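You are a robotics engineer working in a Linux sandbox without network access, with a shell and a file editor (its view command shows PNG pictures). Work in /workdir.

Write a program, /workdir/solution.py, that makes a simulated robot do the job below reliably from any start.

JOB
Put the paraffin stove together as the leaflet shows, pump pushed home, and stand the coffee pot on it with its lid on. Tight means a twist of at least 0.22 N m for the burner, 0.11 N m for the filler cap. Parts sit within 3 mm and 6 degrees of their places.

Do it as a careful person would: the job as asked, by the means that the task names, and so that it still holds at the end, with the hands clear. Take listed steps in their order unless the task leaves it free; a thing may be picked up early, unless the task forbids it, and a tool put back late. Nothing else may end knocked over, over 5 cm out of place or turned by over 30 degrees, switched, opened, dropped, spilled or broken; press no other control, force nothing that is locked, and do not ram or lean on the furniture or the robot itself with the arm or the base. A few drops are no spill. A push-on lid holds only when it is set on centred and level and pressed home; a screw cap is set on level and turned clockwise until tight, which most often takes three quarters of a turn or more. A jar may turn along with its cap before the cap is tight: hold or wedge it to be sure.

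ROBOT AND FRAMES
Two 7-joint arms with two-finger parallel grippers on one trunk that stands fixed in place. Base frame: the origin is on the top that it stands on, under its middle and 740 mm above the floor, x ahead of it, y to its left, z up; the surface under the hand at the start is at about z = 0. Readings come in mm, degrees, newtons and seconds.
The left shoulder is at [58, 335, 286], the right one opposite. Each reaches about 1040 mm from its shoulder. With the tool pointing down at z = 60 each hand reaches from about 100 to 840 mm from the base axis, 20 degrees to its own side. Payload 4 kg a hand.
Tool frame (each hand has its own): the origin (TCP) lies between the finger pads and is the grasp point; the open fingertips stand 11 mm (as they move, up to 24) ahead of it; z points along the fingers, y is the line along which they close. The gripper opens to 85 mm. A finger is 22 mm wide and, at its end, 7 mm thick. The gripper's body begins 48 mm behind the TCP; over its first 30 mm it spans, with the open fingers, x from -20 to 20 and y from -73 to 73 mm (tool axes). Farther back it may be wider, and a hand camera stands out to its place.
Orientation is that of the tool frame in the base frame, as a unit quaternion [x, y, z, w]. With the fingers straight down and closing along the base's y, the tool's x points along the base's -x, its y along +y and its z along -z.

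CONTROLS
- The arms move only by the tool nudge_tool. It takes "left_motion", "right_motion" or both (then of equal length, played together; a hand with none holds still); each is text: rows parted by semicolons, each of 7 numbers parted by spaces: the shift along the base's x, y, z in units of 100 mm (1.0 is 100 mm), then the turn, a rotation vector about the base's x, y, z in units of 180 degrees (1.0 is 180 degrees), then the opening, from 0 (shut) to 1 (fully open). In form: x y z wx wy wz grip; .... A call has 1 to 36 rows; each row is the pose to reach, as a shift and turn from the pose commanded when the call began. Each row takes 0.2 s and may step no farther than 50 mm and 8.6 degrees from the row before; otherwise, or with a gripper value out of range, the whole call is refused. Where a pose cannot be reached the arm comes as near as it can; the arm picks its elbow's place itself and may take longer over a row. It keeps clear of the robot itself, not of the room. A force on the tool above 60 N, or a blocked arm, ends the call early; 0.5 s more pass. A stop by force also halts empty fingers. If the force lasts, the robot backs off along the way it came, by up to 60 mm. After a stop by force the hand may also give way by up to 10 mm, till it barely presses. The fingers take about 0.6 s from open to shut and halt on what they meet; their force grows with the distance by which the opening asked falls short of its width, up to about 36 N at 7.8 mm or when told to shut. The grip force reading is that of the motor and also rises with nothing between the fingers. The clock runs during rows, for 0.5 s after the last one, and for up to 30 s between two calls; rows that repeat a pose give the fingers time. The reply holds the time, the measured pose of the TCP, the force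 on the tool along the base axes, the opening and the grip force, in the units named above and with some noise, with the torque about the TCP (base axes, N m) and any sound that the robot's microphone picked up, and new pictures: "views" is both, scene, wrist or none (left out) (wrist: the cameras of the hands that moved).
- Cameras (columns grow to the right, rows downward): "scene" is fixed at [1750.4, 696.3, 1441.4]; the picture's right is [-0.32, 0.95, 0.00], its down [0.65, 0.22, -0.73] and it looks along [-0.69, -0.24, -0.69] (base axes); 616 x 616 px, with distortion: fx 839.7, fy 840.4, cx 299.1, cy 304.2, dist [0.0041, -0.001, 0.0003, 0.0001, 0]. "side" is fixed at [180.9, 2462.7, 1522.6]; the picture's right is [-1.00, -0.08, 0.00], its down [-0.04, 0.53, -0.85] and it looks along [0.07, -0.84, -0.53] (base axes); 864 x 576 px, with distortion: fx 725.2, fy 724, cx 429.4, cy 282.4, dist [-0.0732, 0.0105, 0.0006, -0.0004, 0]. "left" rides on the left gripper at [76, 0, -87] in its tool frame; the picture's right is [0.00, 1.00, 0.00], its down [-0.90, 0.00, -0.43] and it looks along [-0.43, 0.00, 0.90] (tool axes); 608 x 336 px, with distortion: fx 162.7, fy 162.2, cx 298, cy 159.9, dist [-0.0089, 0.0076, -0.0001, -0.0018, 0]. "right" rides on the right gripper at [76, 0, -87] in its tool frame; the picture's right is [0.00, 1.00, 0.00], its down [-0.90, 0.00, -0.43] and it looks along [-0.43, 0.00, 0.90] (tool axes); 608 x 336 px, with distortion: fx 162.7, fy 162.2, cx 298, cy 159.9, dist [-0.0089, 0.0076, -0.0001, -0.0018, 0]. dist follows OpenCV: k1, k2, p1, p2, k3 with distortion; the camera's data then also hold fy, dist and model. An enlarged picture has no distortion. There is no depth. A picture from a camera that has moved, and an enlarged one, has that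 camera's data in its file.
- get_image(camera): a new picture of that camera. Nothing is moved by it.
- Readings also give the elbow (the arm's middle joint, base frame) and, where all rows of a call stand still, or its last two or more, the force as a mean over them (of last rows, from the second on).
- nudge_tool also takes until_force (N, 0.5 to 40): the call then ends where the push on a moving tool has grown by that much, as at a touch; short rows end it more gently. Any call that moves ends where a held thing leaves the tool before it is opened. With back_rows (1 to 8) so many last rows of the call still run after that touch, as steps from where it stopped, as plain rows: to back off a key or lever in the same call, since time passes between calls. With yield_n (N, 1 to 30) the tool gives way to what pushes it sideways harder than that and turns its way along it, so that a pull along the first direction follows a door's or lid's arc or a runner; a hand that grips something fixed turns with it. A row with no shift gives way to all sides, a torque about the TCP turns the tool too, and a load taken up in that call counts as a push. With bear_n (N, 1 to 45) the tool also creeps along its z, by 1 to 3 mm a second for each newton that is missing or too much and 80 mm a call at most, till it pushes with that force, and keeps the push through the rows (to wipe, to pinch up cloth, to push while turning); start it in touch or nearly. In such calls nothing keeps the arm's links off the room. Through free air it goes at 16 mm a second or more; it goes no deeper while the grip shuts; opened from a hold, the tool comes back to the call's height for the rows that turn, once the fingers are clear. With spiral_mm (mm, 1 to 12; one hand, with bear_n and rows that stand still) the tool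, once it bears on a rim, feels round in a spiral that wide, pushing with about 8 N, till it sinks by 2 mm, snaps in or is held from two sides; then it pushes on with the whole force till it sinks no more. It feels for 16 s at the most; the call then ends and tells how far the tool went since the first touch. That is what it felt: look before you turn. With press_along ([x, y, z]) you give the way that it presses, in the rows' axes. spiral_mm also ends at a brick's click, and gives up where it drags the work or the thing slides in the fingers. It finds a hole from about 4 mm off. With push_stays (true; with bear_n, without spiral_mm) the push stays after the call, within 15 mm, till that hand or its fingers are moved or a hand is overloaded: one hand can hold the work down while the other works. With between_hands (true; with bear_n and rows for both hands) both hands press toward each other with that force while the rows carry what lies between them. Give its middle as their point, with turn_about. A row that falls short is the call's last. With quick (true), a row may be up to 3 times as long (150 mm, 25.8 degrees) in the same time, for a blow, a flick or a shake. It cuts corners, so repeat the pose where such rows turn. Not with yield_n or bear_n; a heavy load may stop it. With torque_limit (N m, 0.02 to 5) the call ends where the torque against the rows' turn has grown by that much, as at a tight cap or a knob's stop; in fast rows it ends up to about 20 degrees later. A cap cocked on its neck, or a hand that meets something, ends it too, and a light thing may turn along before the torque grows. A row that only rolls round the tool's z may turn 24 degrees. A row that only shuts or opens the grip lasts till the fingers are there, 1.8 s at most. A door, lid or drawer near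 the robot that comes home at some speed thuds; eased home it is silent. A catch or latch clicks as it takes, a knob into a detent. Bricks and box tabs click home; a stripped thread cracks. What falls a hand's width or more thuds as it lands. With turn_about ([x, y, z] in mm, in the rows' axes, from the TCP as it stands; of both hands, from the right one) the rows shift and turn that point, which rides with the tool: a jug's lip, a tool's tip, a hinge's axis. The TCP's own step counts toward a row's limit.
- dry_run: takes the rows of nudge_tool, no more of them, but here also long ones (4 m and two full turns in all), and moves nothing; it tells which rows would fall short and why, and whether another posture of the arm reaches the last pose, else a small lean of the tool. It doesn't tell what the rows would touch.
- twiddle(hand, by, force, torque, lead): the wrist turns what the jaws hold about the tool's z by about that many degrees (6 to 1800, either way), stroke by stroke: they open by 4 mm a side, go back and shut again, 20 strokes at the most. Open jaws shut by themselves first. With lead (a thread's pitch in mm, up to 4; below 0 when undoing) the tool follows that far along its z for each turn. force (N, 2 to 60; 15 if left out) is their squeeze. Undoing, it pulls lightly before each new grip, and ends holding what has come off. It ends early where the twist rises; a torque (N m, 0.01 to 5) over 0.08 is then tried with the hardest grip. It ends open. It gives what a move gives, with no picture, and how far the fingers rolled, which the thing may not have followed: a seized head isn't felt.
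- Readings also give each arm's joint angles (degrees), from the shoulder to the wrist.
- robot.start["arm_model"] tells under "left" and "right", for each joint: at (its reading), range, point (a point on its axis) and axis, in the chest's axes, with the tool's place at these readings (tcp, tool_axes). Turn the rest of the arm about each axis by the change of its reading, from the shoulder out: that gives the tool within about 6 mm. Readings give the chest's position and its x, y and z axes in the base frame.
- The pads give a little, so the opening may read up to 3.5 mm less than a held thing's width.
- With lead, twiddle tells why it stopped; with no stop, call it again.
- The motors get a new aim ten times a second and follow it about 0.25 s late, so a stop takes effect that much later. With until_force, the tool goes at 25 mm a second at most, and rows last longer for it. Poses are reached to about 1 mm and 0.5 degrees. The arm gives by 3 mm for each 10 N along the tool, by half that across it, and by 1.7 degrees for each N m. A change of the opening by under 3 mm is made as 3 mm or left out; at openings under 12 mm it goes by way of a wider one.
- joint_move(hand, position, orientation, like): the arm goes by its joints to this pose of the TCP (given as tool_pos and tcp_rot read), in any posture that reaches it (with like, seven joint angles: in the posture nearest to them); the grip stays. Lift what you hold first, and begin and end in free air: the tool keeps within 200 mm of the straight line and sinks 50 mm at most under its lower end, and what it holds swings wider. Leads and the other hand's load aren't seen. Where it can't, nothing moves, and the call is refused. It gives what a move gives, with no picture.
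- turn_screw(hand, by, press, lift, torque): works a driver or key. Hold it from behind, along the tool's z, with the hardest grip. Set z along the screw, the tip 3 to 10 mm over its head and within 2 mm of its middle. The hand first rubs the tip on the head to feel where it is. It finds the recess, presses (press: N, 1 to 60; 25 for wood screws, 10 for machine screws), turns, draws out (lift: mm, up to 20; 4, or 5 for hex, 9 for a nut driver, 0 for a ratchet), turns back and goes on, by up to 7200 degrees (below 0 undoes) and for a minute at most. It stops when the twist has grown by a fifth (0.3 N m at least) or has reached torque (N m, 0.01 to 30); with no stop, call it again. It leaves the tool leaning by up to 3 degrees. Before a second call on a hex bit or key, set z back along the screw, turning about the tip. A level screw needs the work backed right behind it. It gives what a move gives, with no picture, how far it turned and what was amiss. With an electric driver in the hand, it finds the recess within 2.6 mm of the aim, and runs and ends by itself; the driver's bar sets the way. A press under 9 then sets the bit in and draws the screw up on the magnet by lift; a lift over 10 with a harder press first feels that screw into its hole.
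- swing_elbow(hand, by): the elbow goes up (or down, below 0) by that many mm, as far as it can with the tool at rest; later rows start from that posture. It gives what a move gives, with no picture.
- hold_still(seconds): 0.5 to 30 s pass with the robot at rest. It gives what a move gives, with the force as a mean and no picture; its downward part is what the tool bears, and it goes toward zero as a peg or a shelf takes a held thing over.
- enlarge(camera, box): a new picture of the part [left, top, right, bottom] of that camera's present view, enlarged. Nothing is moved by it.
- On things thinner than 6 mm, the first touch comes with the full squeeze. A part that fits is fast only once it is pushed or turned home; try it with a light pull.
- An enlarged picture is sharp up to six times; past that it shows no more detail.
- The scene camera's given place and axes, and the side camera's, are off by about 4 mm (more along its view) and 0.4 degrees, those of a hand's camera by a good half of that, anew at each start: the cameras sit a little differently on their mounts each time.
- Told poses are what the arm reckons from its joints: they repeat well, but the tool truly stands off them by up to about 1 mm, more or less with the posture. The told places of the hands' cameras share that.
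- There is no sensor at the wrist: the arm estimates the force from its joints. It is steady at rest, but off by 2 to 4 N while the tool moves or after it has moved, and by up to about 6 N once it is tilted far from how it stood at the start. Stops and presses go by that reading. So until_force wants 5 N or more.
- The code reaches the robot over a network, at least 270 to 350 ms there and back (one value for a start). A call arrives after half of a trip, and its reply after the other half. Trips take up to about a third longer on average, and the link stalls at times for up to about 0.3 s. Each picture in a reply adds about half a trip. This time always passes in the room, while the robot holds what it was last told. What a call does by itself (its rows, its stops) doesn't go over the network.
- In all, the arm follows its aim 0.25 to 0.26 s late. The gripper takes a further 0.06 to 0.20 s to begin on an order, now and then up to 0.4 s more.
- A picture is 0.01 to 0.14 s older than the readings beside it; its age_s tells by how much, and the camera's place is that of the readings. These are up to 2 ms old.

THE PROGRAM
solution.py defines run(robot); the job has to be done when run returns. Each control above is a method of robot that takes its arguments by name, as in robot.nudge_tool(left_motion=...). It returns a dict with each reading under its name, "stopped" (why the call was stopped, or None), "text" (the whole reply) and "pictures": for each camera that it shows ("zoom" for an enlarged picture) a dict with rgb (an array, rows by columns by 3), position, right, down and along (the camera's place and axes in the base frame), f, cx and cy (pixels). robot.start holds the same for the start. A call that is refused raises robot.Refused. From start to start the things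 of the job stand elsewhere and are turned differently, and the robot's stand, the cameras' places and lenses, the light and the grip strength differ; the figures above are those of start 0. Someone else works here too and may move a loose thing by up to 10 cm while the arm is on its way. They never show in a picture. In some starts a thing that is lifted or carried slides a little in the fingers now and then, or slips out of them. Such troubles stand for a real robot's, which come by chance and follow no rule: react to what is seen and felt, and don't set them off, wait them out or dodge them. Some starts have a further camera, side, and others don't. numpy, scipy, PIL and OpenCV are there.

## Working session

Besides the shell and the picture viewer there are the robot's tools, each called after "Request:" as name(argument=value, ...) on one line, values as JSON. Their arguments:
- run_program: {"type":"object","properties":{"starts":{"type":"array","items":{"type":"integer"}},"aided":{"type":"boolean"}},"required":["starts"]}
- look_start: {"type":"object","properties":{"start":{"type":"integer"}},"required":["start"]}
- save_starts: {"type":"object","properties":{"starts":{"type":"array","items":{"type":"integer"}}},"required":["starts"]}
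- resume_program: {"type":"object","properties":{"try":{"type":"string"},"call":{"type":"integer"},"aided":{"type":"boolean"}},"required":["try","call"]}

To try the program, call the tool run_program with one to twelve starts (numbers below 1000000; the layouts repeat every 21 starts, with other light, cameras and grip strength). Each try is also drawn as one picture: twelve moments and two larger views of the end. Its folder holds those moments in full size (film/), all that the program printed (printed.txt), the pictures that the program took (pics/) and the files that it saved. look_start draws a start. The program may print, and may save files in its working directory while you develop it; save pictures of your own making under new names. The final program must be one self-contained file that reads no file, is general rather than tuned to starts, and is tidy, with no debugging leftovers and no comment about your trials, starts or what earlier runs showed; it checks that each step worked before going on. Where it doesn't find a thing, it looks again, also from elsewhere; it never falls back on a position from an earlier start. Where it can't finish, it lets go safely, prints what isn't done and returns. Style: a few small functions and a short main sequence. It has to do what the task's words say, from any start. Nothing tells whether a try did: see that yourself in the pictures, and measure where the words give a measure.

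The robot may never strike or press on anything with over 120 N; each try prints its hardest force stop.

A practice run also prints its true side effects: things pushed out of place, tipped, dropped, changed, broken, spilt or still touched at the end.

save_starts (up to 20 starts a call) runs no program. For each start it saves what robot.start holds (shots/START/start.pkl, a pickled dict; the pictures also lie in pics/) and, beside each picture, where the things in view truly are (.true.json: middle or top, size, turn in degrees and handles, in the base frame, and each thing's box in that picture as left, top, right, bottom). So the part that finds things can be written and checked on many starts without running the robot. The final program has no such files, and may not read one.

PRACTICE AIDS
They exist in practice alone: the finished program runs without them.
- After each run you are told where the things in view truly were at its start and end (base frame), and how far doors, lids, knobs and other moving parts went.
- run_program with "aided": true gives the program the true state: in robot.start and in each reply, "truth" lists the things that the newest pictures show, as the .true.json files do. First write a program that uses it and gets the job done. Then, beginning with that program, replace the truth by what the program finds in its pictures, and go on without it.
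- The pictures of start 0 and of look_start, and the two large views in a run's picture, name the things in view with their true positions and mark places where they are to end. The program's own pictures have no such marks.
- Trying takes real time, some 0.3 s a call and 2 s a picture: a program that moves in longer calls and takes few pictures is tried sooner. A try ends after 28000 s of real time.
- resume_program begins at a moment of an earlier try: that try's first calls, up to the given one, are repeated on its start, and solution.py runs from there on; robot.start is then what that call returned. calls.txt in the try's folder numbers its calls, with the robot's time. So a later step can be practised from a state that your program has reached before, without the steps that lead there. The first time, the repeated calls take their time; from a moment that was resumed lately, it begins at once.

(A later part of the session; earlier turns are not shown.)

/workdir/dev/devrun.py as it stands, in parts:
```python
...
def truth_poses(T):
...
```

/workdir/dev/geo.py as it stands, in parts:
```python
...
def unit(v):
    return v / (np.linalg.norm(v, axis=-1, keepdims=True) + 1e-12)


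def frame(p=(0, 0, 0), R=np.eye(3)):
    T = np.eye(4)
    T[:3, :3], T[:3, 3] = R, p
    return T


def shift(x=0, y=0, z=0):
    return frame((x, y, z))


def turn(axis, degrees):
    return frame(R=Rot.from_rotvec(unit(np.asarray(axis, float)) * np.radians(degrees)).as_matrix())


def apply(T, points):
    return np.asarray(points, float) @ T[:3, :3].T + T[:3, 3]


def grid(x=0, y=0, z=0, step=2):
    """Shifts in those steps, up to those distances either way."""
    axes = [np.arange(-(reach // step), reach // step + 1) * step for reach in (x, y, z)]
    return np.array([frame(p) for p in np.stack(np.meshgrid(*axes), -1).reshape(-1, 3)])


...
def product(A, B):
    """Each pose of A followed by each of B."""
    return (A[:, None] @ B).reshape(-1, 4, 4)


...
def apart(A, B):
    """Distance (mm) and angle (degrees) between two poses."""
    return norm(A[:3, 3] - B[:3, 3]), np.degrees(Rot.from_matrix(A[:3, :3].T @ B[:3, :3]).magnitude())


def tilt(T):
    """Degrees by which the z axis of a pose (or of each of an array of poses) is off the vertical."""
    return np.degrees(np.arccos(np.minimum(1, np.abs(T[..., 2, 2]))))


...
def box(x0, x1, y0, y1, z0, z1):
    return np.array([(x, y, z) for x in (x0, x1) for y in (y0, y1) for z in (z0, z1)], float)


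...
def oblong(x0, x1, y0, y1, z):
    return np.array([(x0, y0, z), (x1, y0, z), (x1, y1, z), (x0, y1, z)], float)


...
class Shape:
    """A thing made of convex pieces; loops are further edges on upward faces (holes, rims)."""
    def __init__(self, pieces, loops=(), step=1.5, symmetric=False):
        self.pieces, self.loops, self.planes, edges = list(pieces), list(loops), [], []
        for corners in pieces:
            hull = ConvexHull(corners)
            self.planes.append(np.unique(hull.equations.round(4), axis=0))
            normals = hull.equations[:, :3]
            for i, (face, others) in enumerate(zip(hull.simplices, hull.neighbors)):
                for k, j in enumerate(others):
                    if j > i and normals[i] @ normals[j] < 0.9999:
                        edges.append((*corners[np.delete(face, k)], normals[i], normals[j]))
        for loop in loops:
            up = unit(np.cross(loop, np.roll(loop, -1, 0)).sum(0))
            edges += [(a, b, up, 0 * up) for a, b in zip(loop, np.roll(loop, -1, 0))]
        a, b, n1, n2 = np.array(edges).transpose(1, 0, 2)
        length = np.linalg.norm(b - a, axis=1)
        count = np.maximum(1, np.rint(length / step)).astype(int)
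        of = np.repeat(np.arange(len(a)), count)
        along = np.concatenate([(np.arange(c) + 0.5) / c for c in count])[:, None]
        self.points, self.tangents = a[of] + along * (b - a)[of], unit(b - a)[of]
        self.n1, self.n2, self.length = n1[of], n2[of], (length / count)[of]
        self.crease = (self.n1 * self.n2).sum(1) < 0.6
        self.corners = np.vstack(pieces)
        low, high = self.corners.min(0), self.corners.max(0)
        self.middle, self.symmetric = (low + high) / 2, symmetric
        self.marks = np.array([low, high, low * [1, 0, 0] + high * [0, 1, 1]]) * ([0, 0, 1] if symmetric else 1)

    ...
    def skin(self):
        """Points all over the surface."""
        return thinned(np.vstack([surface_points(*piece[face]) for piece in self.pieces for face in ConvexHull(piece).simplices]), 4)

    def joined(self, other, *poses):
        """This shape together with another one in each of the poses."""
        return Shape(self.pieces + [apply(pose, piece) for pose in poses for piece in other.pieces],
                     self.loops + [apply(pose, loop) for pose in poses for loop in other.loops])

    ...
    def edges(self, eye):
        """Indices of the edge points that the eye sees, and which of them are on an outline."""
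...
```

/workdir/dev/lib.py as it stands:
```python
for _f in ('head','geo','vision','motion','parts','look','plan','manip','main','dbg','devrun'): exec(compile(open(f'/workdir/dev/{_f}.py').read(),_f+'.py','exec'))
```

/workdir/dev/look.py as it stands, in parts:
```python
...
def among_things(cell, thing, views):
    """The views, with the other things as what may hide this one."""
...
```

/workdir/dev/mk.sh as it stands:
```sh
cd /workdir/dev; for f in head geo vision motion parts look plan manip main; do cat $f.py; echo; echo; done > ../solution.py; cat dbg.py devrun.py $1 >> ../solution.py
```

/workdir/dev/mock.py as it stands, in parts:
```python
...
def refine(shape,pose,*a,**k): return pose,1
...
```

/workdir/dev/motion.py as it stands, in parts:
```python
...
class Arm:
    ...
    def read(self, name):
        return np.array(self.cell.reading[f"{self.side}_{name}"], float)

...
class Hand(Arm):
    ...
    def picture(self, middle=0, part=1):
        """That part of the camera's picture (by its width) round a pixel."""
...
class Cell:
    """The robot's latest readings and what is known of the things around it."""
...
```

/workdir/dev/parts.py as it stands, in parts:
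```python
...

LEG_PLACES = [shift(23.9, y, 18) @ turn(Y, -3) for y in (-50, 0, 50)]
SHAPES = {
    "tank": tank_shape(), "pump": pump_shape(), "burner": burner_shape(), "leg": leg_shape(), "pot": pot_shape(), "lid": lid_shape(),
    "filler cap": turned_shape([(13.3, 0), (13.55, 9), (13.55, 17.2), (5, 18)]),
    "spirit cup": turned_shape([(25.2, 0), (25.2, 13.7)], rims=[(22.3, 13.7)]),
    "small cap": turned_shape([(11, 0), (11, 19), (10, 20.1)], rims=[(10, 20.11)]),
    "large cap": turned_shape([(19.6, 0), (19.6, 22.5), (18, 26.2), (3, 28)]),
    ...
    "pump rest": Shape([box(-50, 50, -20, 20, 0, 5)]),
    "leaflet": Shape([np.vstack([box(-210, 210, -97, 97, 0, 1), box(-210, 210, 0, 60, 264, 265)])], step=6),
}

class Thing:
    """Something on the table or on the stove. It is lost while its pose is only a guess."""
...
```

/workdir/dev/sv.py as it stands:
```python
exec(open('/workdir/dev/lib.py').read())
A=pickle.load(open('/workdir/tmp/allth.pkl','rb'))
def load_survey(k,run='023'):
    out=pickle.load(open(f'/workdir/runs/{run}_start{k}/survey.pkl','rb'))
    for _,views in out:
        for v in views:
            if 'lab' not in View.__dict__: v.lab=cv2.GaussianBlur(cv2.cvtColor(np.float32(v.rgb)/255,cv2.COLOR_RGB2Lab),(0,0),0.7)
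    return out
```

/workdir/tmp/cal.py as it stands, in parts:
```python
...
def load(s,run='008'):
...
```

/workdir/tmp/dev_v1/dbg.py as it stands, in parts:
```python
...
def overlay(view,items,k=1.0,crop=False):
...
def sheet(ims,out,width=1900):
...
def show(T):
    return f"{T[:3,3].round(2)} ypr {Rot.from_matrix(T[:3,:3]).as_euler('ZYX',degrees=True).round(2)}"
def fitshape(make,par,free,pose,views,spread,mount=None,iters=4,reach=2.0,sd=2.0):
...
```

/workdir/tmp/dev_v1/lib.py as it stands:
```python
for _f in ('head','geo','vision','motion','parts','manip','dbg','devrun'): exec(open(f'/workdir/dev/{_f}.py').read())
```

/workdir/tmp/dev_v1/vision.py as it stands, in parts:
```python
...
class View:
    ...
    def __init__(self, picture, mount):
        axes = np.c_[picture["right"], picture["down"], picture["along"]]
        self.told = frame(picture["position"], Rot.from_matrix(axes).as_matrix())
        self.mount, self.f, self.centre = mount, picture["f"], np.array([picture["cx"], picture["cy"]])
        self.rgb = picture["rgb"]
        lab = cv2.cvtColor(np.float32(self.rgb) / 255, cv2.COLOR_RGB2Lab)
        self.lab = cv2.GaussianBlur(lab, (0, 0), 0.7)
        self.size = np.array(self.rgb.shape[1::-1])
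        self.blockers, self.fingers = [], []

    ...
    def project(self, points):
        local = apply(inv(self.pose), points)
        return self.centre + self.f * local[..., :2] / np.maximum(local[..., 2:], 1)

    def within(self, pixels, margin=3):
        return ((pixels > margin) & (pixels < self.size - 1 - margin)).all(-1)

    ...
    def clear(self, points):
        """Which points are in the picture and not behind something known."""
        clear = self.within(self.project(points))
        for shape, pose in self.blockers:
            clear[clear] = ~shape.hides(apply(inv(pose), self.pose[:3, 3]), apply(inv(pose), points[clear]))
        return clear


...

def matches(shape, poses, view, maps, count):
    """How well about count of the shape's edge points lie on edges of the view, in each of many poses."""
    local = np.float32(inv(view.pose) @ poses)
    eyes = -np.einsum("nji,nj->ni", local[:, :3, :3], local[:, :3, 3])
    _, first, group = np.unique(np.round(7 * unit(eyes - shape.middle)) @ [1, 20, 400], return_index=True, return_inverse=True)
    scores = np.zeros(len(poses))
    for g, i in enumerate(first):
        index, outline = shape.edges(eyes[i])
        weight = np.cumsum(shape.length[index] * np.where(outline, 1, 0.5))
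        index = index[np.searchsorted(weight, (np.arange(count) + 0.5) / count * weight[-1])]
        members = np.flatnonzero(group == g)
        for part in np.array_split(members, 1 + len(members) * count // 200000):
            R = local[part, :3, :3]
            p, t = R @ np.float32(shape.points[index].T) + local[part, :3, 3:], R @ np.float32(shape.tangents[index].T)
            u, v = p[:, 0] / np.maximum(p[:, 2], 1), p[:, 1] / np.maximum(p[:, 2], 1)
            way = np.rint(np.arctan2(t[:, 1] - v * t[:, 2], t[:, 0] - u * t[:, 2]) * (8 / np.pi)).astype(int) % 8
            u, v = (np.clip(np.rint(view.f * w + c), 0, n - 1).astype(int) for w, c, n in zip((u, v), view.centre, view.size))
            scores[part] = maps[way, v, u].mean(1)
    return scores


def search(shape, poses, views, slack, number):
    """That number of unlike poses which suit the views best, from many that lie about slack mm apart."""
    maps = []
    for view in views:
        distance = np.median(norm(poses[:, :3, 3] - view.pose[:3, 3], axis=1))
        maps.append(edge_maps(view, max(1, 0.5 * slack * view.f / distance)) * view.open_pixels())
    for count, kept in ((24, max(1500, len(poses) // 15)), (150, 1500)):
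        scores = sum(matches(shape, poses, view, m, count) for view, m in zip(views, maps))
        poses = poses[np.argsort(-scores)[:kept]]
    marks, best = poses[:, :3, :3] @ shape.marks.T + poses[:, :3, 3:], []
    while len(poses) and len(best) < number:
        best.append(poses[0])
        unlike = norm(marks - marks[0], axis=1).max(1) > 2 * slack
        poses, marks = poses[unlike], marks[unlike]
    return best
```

View /workdir/tmp/m.png

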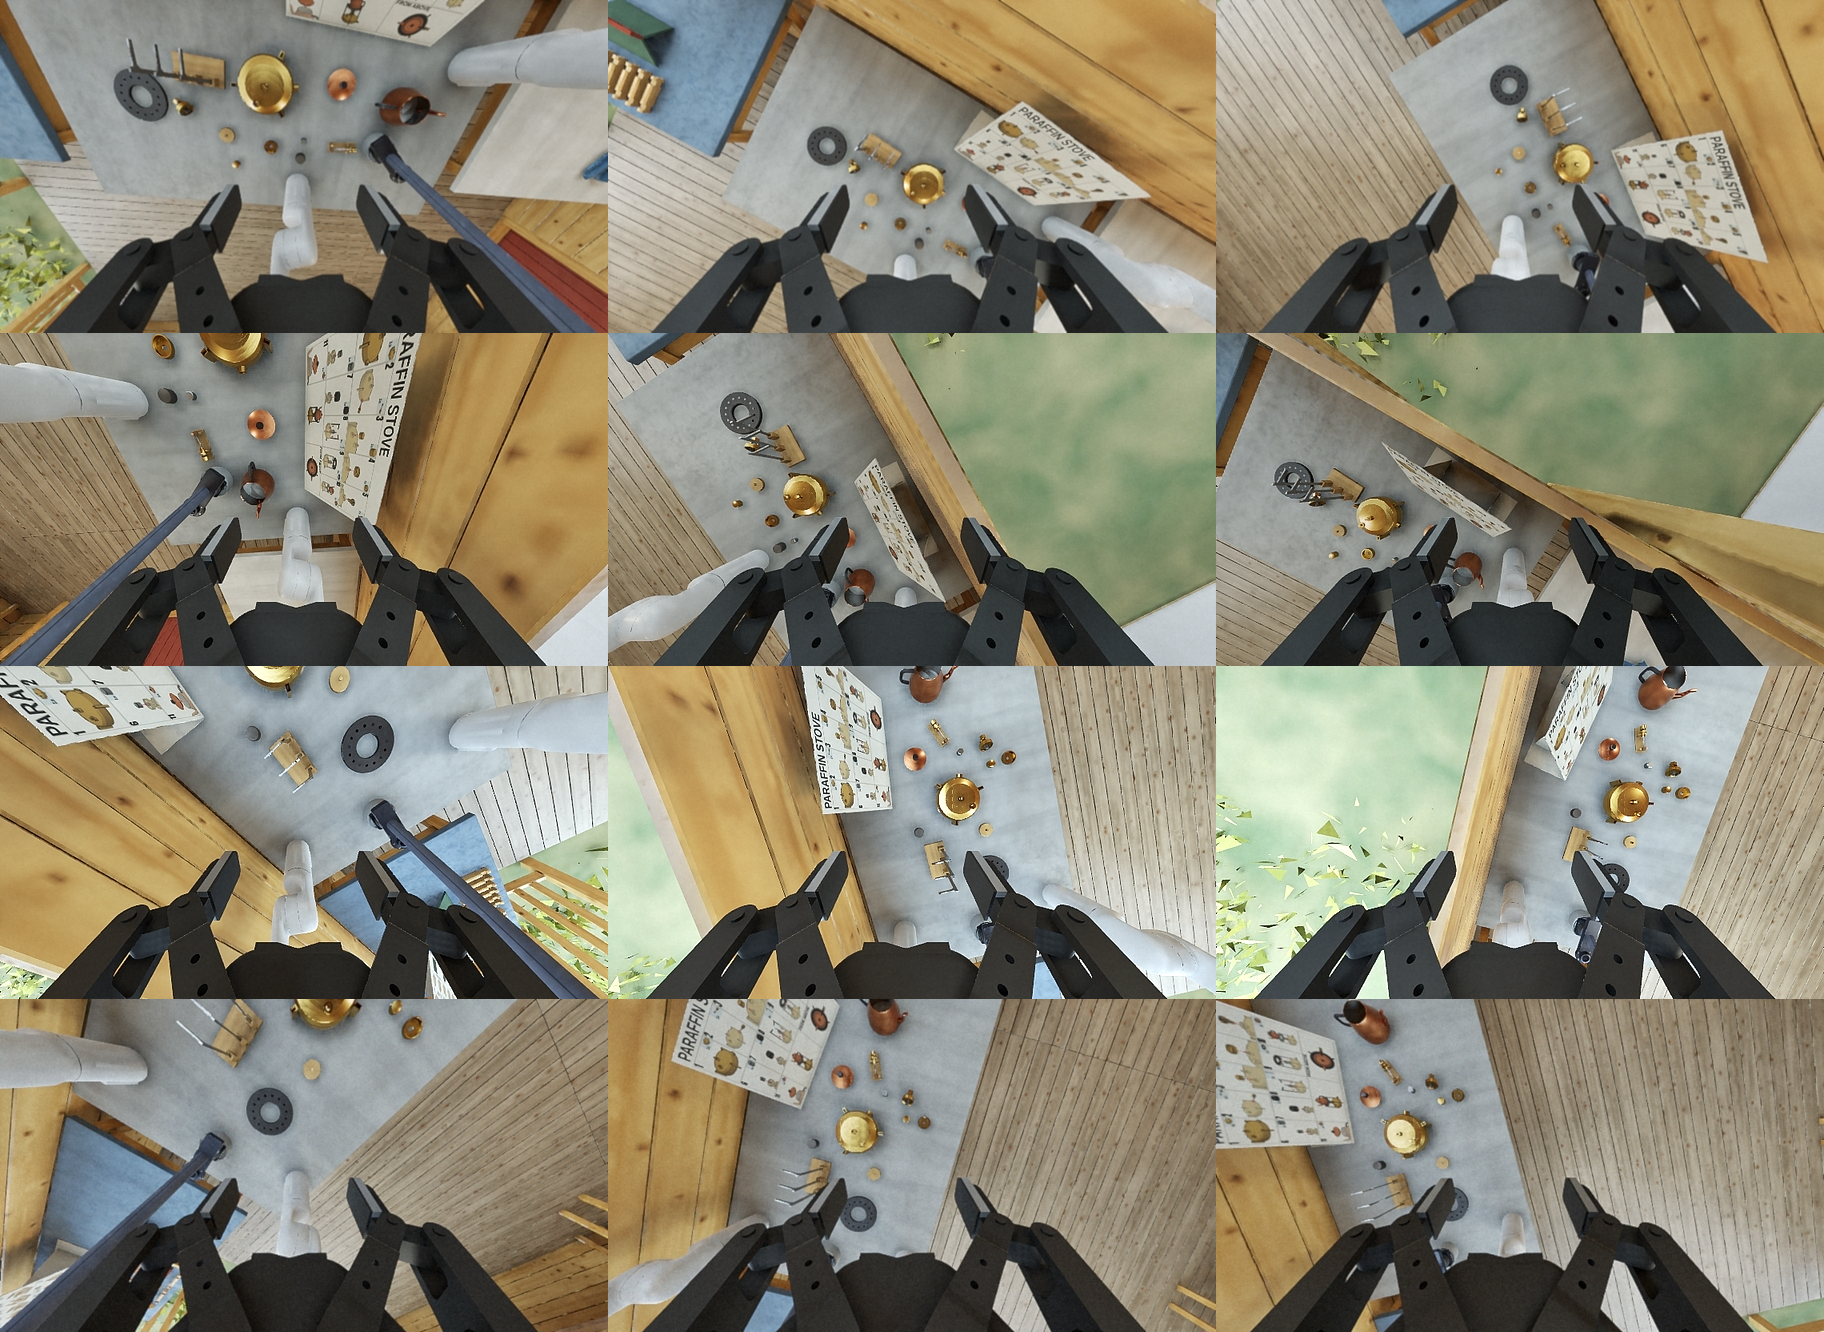

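```bash
cd /workdir; cat > tmp/v.py <<'EOF'
exec(open('/workdir/dev/sv.py').read())
def m_leaf(w=210,y0=-97,z0=1,y1=45,z1=265): return Shape([np.array([(x,y+dy,z-dz) for x in (-w,w) for y,z in ((y0,z0),(y1,z1)) for dy,dz in ((0,0),(1.5,0.8))])],step=6)
def m_table(x0=-555,x1=845,y0=-315,y1=565): return Shape([box(x0,x1,y0,y1,-1,0)],step=15)
ims=[]
for k in (13,10,4):
    S=load_survey(k); W=truth_poses(list(A[k].values())); views=[v[0] for _,v in S]
    par,p=fitshape(m_leaf,dict(w=210,y0=-97,z0=1,y1=45,z1=265),['w','y0','y1','z1'],W['leaflet'],views,(1,1,0,0,0,1),reach=16,sd=20,iters=1)
    best=max(((refine(m_leaf(y1=y1),W['leaflet'],views,(3,3,0,0,0,1),8)[1],y1) for y1 in range(0,90,5))); print(best)
    t,sc=refine(m_table(),W['peg'],views,(10,10,0,0,0,1),16); print(show(inv(W['peg'])@t),sc)
    if k==13: ims+=[overlay(v,[(m_leaf(y1=best[1]),W['leaflet']),(m_table(),t)]) for v in views]
    for n in ('pump','leg stand'):
        c=apply(W[n],SHAPES[n].middle)
        vs=[v for _,vv in S for v in vv[1:] if v.within(v.project(c),60)][:2]
        for v in vs:
            im=overlay(v,[(SHAPES[n],W[n]),(SHAPES['pump rest'],W['pump rest'])] if n=='pump' else [(SHAPES[n].joined(SHAPES['leg'],*LEG_PLACES),W[n])],2.5 if n=='pump' else 1.2,True); ims.append(im)
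sheet(ims,'/workdir/tmp/m.png')
print([A[k]['pump rest'] for k in (0,5)]); print(A[3]['leg stand'])
EOF
python3 tmp/v.py
```

```text
score 0.605 [811.48 306.59   0.  ] ypr [-9.17 -0.   -0.  ]
w=210.81(0.02) y0=-96.63(1.00) y1=46.50(1.00) z1=263.68(0.04)
(np.float64(0.6880344912449394), 55)
[ 0.98  1.1  -0.  ] ypr [-0.04 -0.01 -0.01] 0.498251169082288
score 0.487 [673.48 -80.65   0.  ] ypr [-89.97  -0.    -0.01]
w=208.76(0.02) y0=-99.24(1.00) y1=44.32(1.00) z1=266.88(0.03)
(np.float64(0.6309128710473821), 50)
[-3.31  5.73 -0.  ] ypr [-0.01  0.01  0.  ] 0.469794846853894
score 0.471 [281.75 601.88   0.  ] ypr [47.4 -0.  -0. ]
w=211.01(0.02) y0=-97.76(1.00) y1=44.67(1.00) z1=266.42(0.04)
(np.float64(0.5298039390079773), 55)
[-2.25  4.13 -0.  ] ypr [-0.08 -0.01 -0.  ] 0.5018701774731713
[{'name': 'pump rest', 'centre': [77.0, 101.0, 11.0], 'size': [100.0, 40.0, 21.0], 'yaw': -132.0, 'tilt': 0, 'foot_top_z': [0.0, 21.0]}, {'name': 'pump rest', 'centre': [208.0, 34.0, 11.0], 'size': [100.0, 40.0, 21.0], 'yaw': -154.0, 'tilt': 0, 'foot_top_z': [0.0, 21.0], 'box': [17, -32, 63, -6]}]
{'name': 'leg stand', 'centre': [88.0, 140.0, 23.0], 'size': [150.0, 80.0, 45.0], 'yaw': 52.0, 'tilt': 0, 'foot_top_z': [0.0, 45.0]}
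```

View /workdir/tmp/m.png

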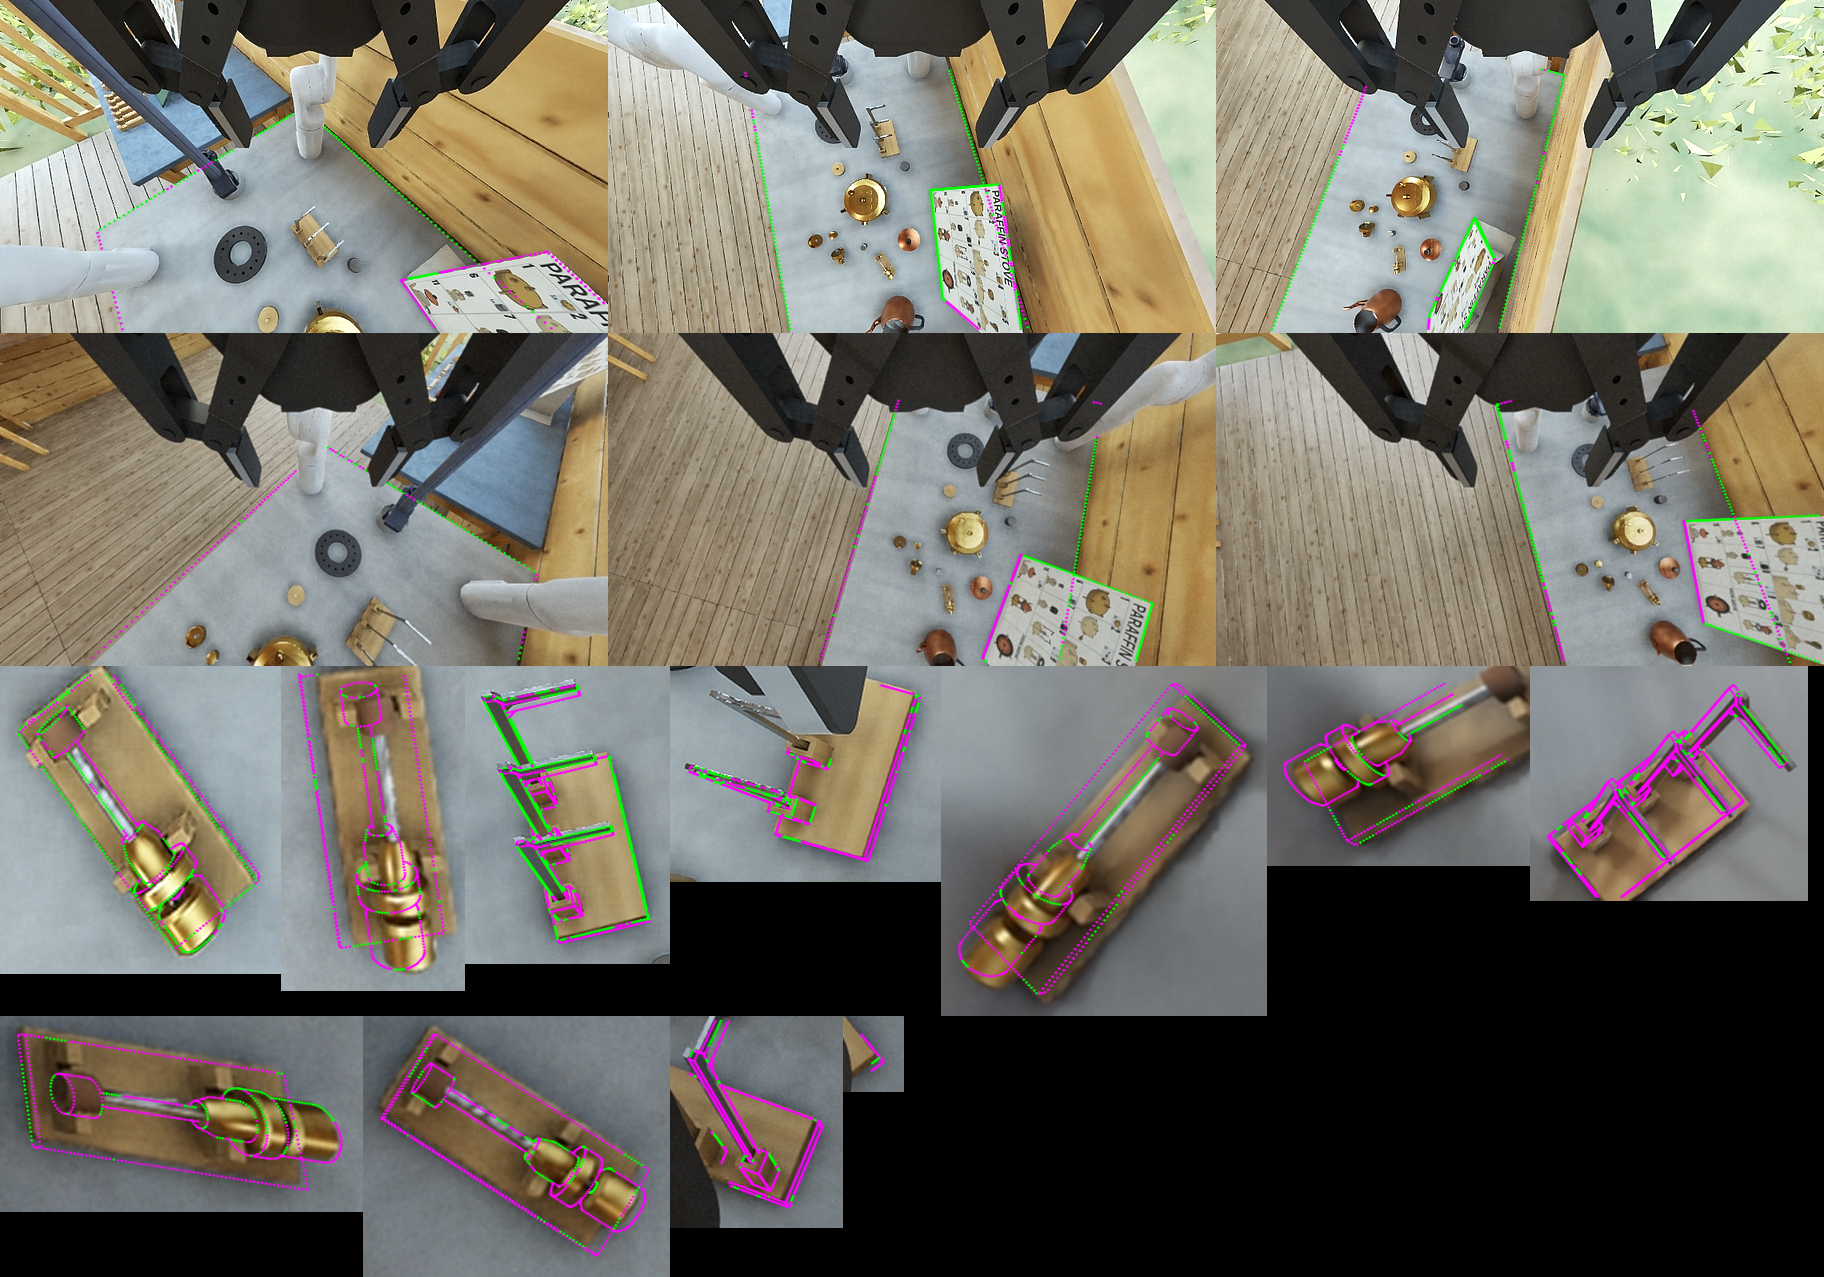

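```bash
cd /workdir; python3 - <<'EOF'
v=open('dev/vision.py').read()
v=v.replace('''        self.rgb = picture["rgb"]
        lab = cv2.cvtColor(np.float32(self.rgb) / 255, cv2.COLOR_RGB2Lab)
        self.lab = cv2.GaussianBlur(lab, (0, 0), 0.7)
        self.size = np.array(self.rgb.shape[1::-1])
''','''        self.rgb, self.size = picture["rgb"], np.array(picture["rgb"].shape[1::-1])
        self.lab = cv2.GaussianBlur(cv2.cvtColor(np.float32(self.rgb) / 255, cv2.COLOR_RGB2Lab), (0, 0), 0.7)
''')
old=v[v.index("def matches("):v.index("def search(")]
new='''def matches(shape, poses, view, maps, count):
    """How well about count of the shape's edge points lie on edges of the view, in each of many poses."""
    scores, middles = np.zeros(len(poses)), poses[:, :3, :3] @ np.float32(shape.middle) + poses[:, :3, 3]
    near = np.flatnonzero(view.within(view.project(middles), -shape.radius * view.f / max(30, view.pose[2, 3] - middles[0, 2])))
    local = np.float32(inv(view.pose)) @ np.float32(poses[near])
    eyes = -np.einsum("nji,nj->ni", local[:, :3, :3], local[:, :3, 3])
    keys = np.round(6 * unit(eyes - shape.middle)) @ [1, 20, 400]
    order = np.argsort(keys)
    for group in np.split(order, np.flatnonzero(np.diff(keys[order])) + 1) if len(near) else ():
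        index = shape.sample(keys[group[0]], eyes[group[len(group) // 2]], count)
        for part in np.array_split(group, 1 + len(group) * count // 50000):
            R = local[part, :3, :3].reshape(-1, 3)
            p, t = ((R @ np.float32(a[index].T)).reshape(len(part), 3, -1) for a in (shape.points, shape.tangents))
            p += local[part, :3, 3:]
            u, v = p[:, 0] / np.maximum(p[:, 2], 1), p[:, 1] / np.maximum(p[:, 2], 1)
            way = np.rint(np.arctan2(t[:, 1] - v * t[:, 2], t[:, 0] - u * t[:, 2]) * (8 / np.pi)).astype(int) % 8
            u, v = (np.clip(np.rint(view.f * w + float(c)), 0, int(n) - 1).astype(int) for w, c, n in zip((u, v), view.centre, view.size))
            scores[near[part]] = maps[way, v, u].mean(1)
    return scores


'''
v=v.replace(old,new)
open('dev/vision.py','w').write(v)
g=open('dev/geo.py').read()
g=g.replace("self.middle, self.symmetric = (low + high) / 2, symmetric","self.middle, self.radius, self.symmetric, self.samples = (low + high) / 2, norm(high - low) / 2, symmetric, {}")
g+='''
    def sample(self, key, eye, count):
        """Indices of that many points spread over the edges that the eye sees; they are kept for eyes of the same key."""
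        if (key, count) not in self.samples:
            index, outline = self.edges(eye)
            weight = np.cumsum(self.length[index] * np.where(outline, 1, 0.5))
            self.samples[key, count] = index[np.searchsorted(weight, (np.arange(count) + 0.5) / count * weight[-1])]
        return self.samples[key, count]

    def rests(self):
        """The poses in which it can lie on a table, apart from its turn about the vertical."""
        planes, centre, rests = np.unique(ConvexHull(self.corners).equations.round(3), axis=0), self.skin.mean(0), {}
        for plane in planes:
            foot = centre - (plane[:3] @ centre + plane[3]) * plane[:3]
            if (planes[:, :3] @ foot + planes[:, 3]).max() < 0.1 and plane[:3] @ centre + plane[3] > -1.3 * self.radius:
                key = tuple(np.round(4 * plane[2 if self.symmetric else 0:3]))
                rests.setdefault(key, frame(-plane[3] * Z, Rot.align_vectors([-Z], [plane[:3]])[0].as_matrix()))
        return list(rests.values())
'''
open('dev/geo.py','w').write(g)
p=open('dev/parts.py').read()
p=p.replace('''    "leaflet": Shape([np.vstack([box(-210, 210, -97, 97, 0, 1), box(-210, 210, 0, 60, 264, 265)])], step=6),
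''','''    "leaflet": Shape([np.vstack([oblong(-210, 210, -97, -95, 0), oblong(-210, 210, 46, 48, 265)])], step=6),
    "table": Shape([box(-700, 700, -440, 440, -1, 0)], step=15),
''')
p=p.replace('''LEG_PLACES = [shift(23.9, y, 18) @ turn(Y, -3) for y in (-50, 0, 50)]
''','''LEG_PLACES = [shift(23.9, y, 18) @ turn(Y, -3) for y in (-50, 0, 50)]
HOLDERS = {"leg stand": ("leg", LEG_PLACES), "pump rest": ("pump", [shift(-47, 0, 20) @ turn(Y, 90)])}
''')
open('dev/parts.py','w').write(p)
EOF
cat > dev/find.py <<'EOF'
# ---------------------------------------------------------------- finding things

def attitudes(shape, rests, slack):
    """The resting poses in all turns about the vertical, with the shape's middle over the origin."""
    poses = []
    for rest in rests:
        rest = frame(apply(rest, shape.middle) * [-1, -1, 0]) @ rest
        count = 1 if shape.symmetric and tilt(rest) < 5 else int(4 * shape.radius / slack)
        poses += [turn(Z, 360 * i / count) @ rest for i in range(count)]
    return np.float32(poses)


def detect(cell, shape, rests, lookouts, area):
    """Where in an area (a pose, and how far it reaches along its x and y) the shape lies, by the votes of the lookouts,
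    each a list of views. Gives the pose and the votes."""
    slack, obstacles, fits = 0.8 * shape.radius ** 0.5, cell.obstacles(), []
    ways, places = attitudes(shape, rests, slack), np.float32(area[0] @ grid(*area[1:], step=slack))
    middles = places[:, :3, 3] + apply(rests[0], shape.middle)[2] * Z
    for views in lookouts:
        views = among_things(cell, None, views)
        poses = product(places[np.any([view.clear(middles) for view in views], 0)], ways)
        for pose in search(shape, poses, views, slack, 3) if len(poses) else ():
            spread = (slack, slack, 1, 0, 0, 8) if tilt(pose) < 5 else (slack, slack, 3, 8, 8, 8)
            pose, score = refine(shape, np.float64(pose), views, spread, 1.5 * slack, about=frame(apply(pose, shape.middle)))
            if (obstacles.query(apply(pose, shape.points), distance_upper_bound=4)[0] < 4).mean() < 0.4:
                fits.append((score, pose, apply(pose, shape.marks), id(views[0].told)))
    best = (None, 0)
    for _, pose, marks, _ in sorted(fits, key=lambda fit: fit[0]):
        alike = {fit[3]: fit[0] for fit in sorted(fits, key=lambda fit: fit[0]) if norm(fit[2] - marks, axis=1).max() < 10 + slack}
        votes = sum(max(0, score - 0.25) for score in alike.values())
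        best = (pose, votes) if votes >= best[1] else best
    DBG[:] = fits  # dev
    return best
DBG = []  # dev
EOF
sed -i "s/'look','plan'/'look','find','plan'/" dev/lib.py; sed -i 's/look plan/look find plan/' dev/mk.sh
cat > tmp/d1.py <<'EOF'
exec(open('/workdir/dev/sv.py').read())
class R: pass
for k in map(int,sys.argv[1:]):
    S=load_survey(k); W=truth_poses(list(A[k].values())); r=R(); r.start=pickle.load(open(f'/workdir/shots/{k}/start.pkl','rb')); cell=Cell(r)
    W['table']=W['peg']@shift(145,125)
    full=[v[:1] for _,v in S]; tiles=[v[1:] for _,v in S]; area=(shift(300),600,600); print('== layout',k)
    for kind in ['table','leaflet','tank','pot','ring','leg stand','lid','pump rest','burner','peg','spirit cup','large cap','filler cap','small cap']:
        t0=time.time(); shape=SHAPES[kind]
        if kind in HOLDERS: shape=shape.joined(SHAPES[HOLDERS[kind][0]],*HOLDERS[kind][1])
        rests=[shift(z=8.3)@turn(Y,68)] if kind=='burner' else [np.eye(4)]
        pose,votes=detect(cell,shape,rests,full if kind in('table','leaflet') else tiles,area)
        c=apply(W[kind],shape.middle); good=[f for f in DBG if norm(apply(f[1],shape.middle)-c)<15]; bad=[f for f in DBG if not any(f is g for g in good)]
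        print(f"{kind:11s} {time.time()-t0:4.1f}s votes {votes:.2f} err {norm(apply(pose,shape.middle)-c):6.1f} yaw {0 if shape.symmetric else apart(pose,W[kind])[1]:5.1f} true",np.round(sorted([f[0] for f in good])[::-1][:6],2),'false',np.round(sorted([f[0] for f in bad])[::-1][:4],2),flush=True)
        if kind=='table': area=(pose,700,440); continue
        cell.things.append(Thing(kind,pose))
        if kind in HOLDERS: cell.things+=[Thing(HOLDERS[kind][0],pose@p) for p in HOLDERS[kind][1]]
EOF
(timeout 550 python3 tmp/d1.py 13 > tmp/o1.txt 2>&1 &); /usr/bin/time -v timeout 550 python3 tmp/d1.py 0 2>&1 | egrep -v "^\s+(Co|Us|Sy|Pe|Av|Maj|Min|Vo|In|Sw|Fi|So|Si|Pa|Ex)"; cat tmp/o1.txt
```

```text
bash: line 238: /usr/bin/time: No such file or directory
```

```bash
cd /workdir; wc -l dev/*.py; cat tmp/o1.txt; ps aux | grep python | head
```

```text
    21 dev/a1.py
    44 dev/base0.py
    57 dev/dbg.py
    68 dev/devrun.py
    44 dev/e1.py
    24 dev/e2.py
    26 dev/e3.py
    44 dev/e4.py
    28 dev/e5.py
    22 dev/e6.py
    36 dev/e7.py
    27 dev/e8.py
    15 dev/e9.py
    34 dev/find.py
   173 dev/geo.py
    11 dev/head.py
     1 dev/lib.py
    77 dev/look.py
    41 dev/main.py
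   190 dev/manip.py
    69 dev/mock.py
    12 dev/mont.py
   365 dev/motion.py
    25 dev/par.py
   103 dev/parts.py
   180 dev/plan.py
    18 dev/stack.py
     8 dev/sv.py
    25 dev/truth.py
   171 dev/vision.py
    30 dev/x.py
  1989 total
== layout 13
table        4.1s votes 0.95 err    4.4 yaw   0.0 true [0.79] false [0.78 0.68 0.67 0.66]
leaflet      4.6s votes 1.06 err    4.8 yaw   0.1 true [0.86] false [0.7  0.55 0.54 0.54]
tank        16.6s votes 1.47 err    3.9 yaw   0.1 true [0.66 0.64 0.61 0.61 0.59 0.59] false [0.21 0.19 0.19 0.19]
pot         15.4s votes 1.08 err    2.9 yaw   0.4 true [0.63 0.63 0.62 0.61 0.58 0.48] false [0.27 0.25 0.24 0.22]
ring         3.8s votes 1.41 err    4.4 yaw   0.0 true [0.77 0.76 0.74 0.73 0.66 0.66] false [0.21 0.2  0.16 0.14]
leg stand   14.0s votes 2.06 err    4.4 yaw   0.0 true [0.71 0.66 0.66 0.66 0.66 0.65] false [0.3  0.28 0.23 0.23]
lid          4.9s votes 2.07 err    2.5 yaw   0.0 true [0.85 0.84 0.83 0.76 0.61 0.28] false [0.27 0.27 0.26 0.26]
agent     4821  0.0  0.0   7696  3228 ?        S    01:32   0:00 timeout 550 python3 tmp/d1.py 13
agent     4848  0.0  0.0   4320  2688 ?        S    01:34   0:00 grep python
```

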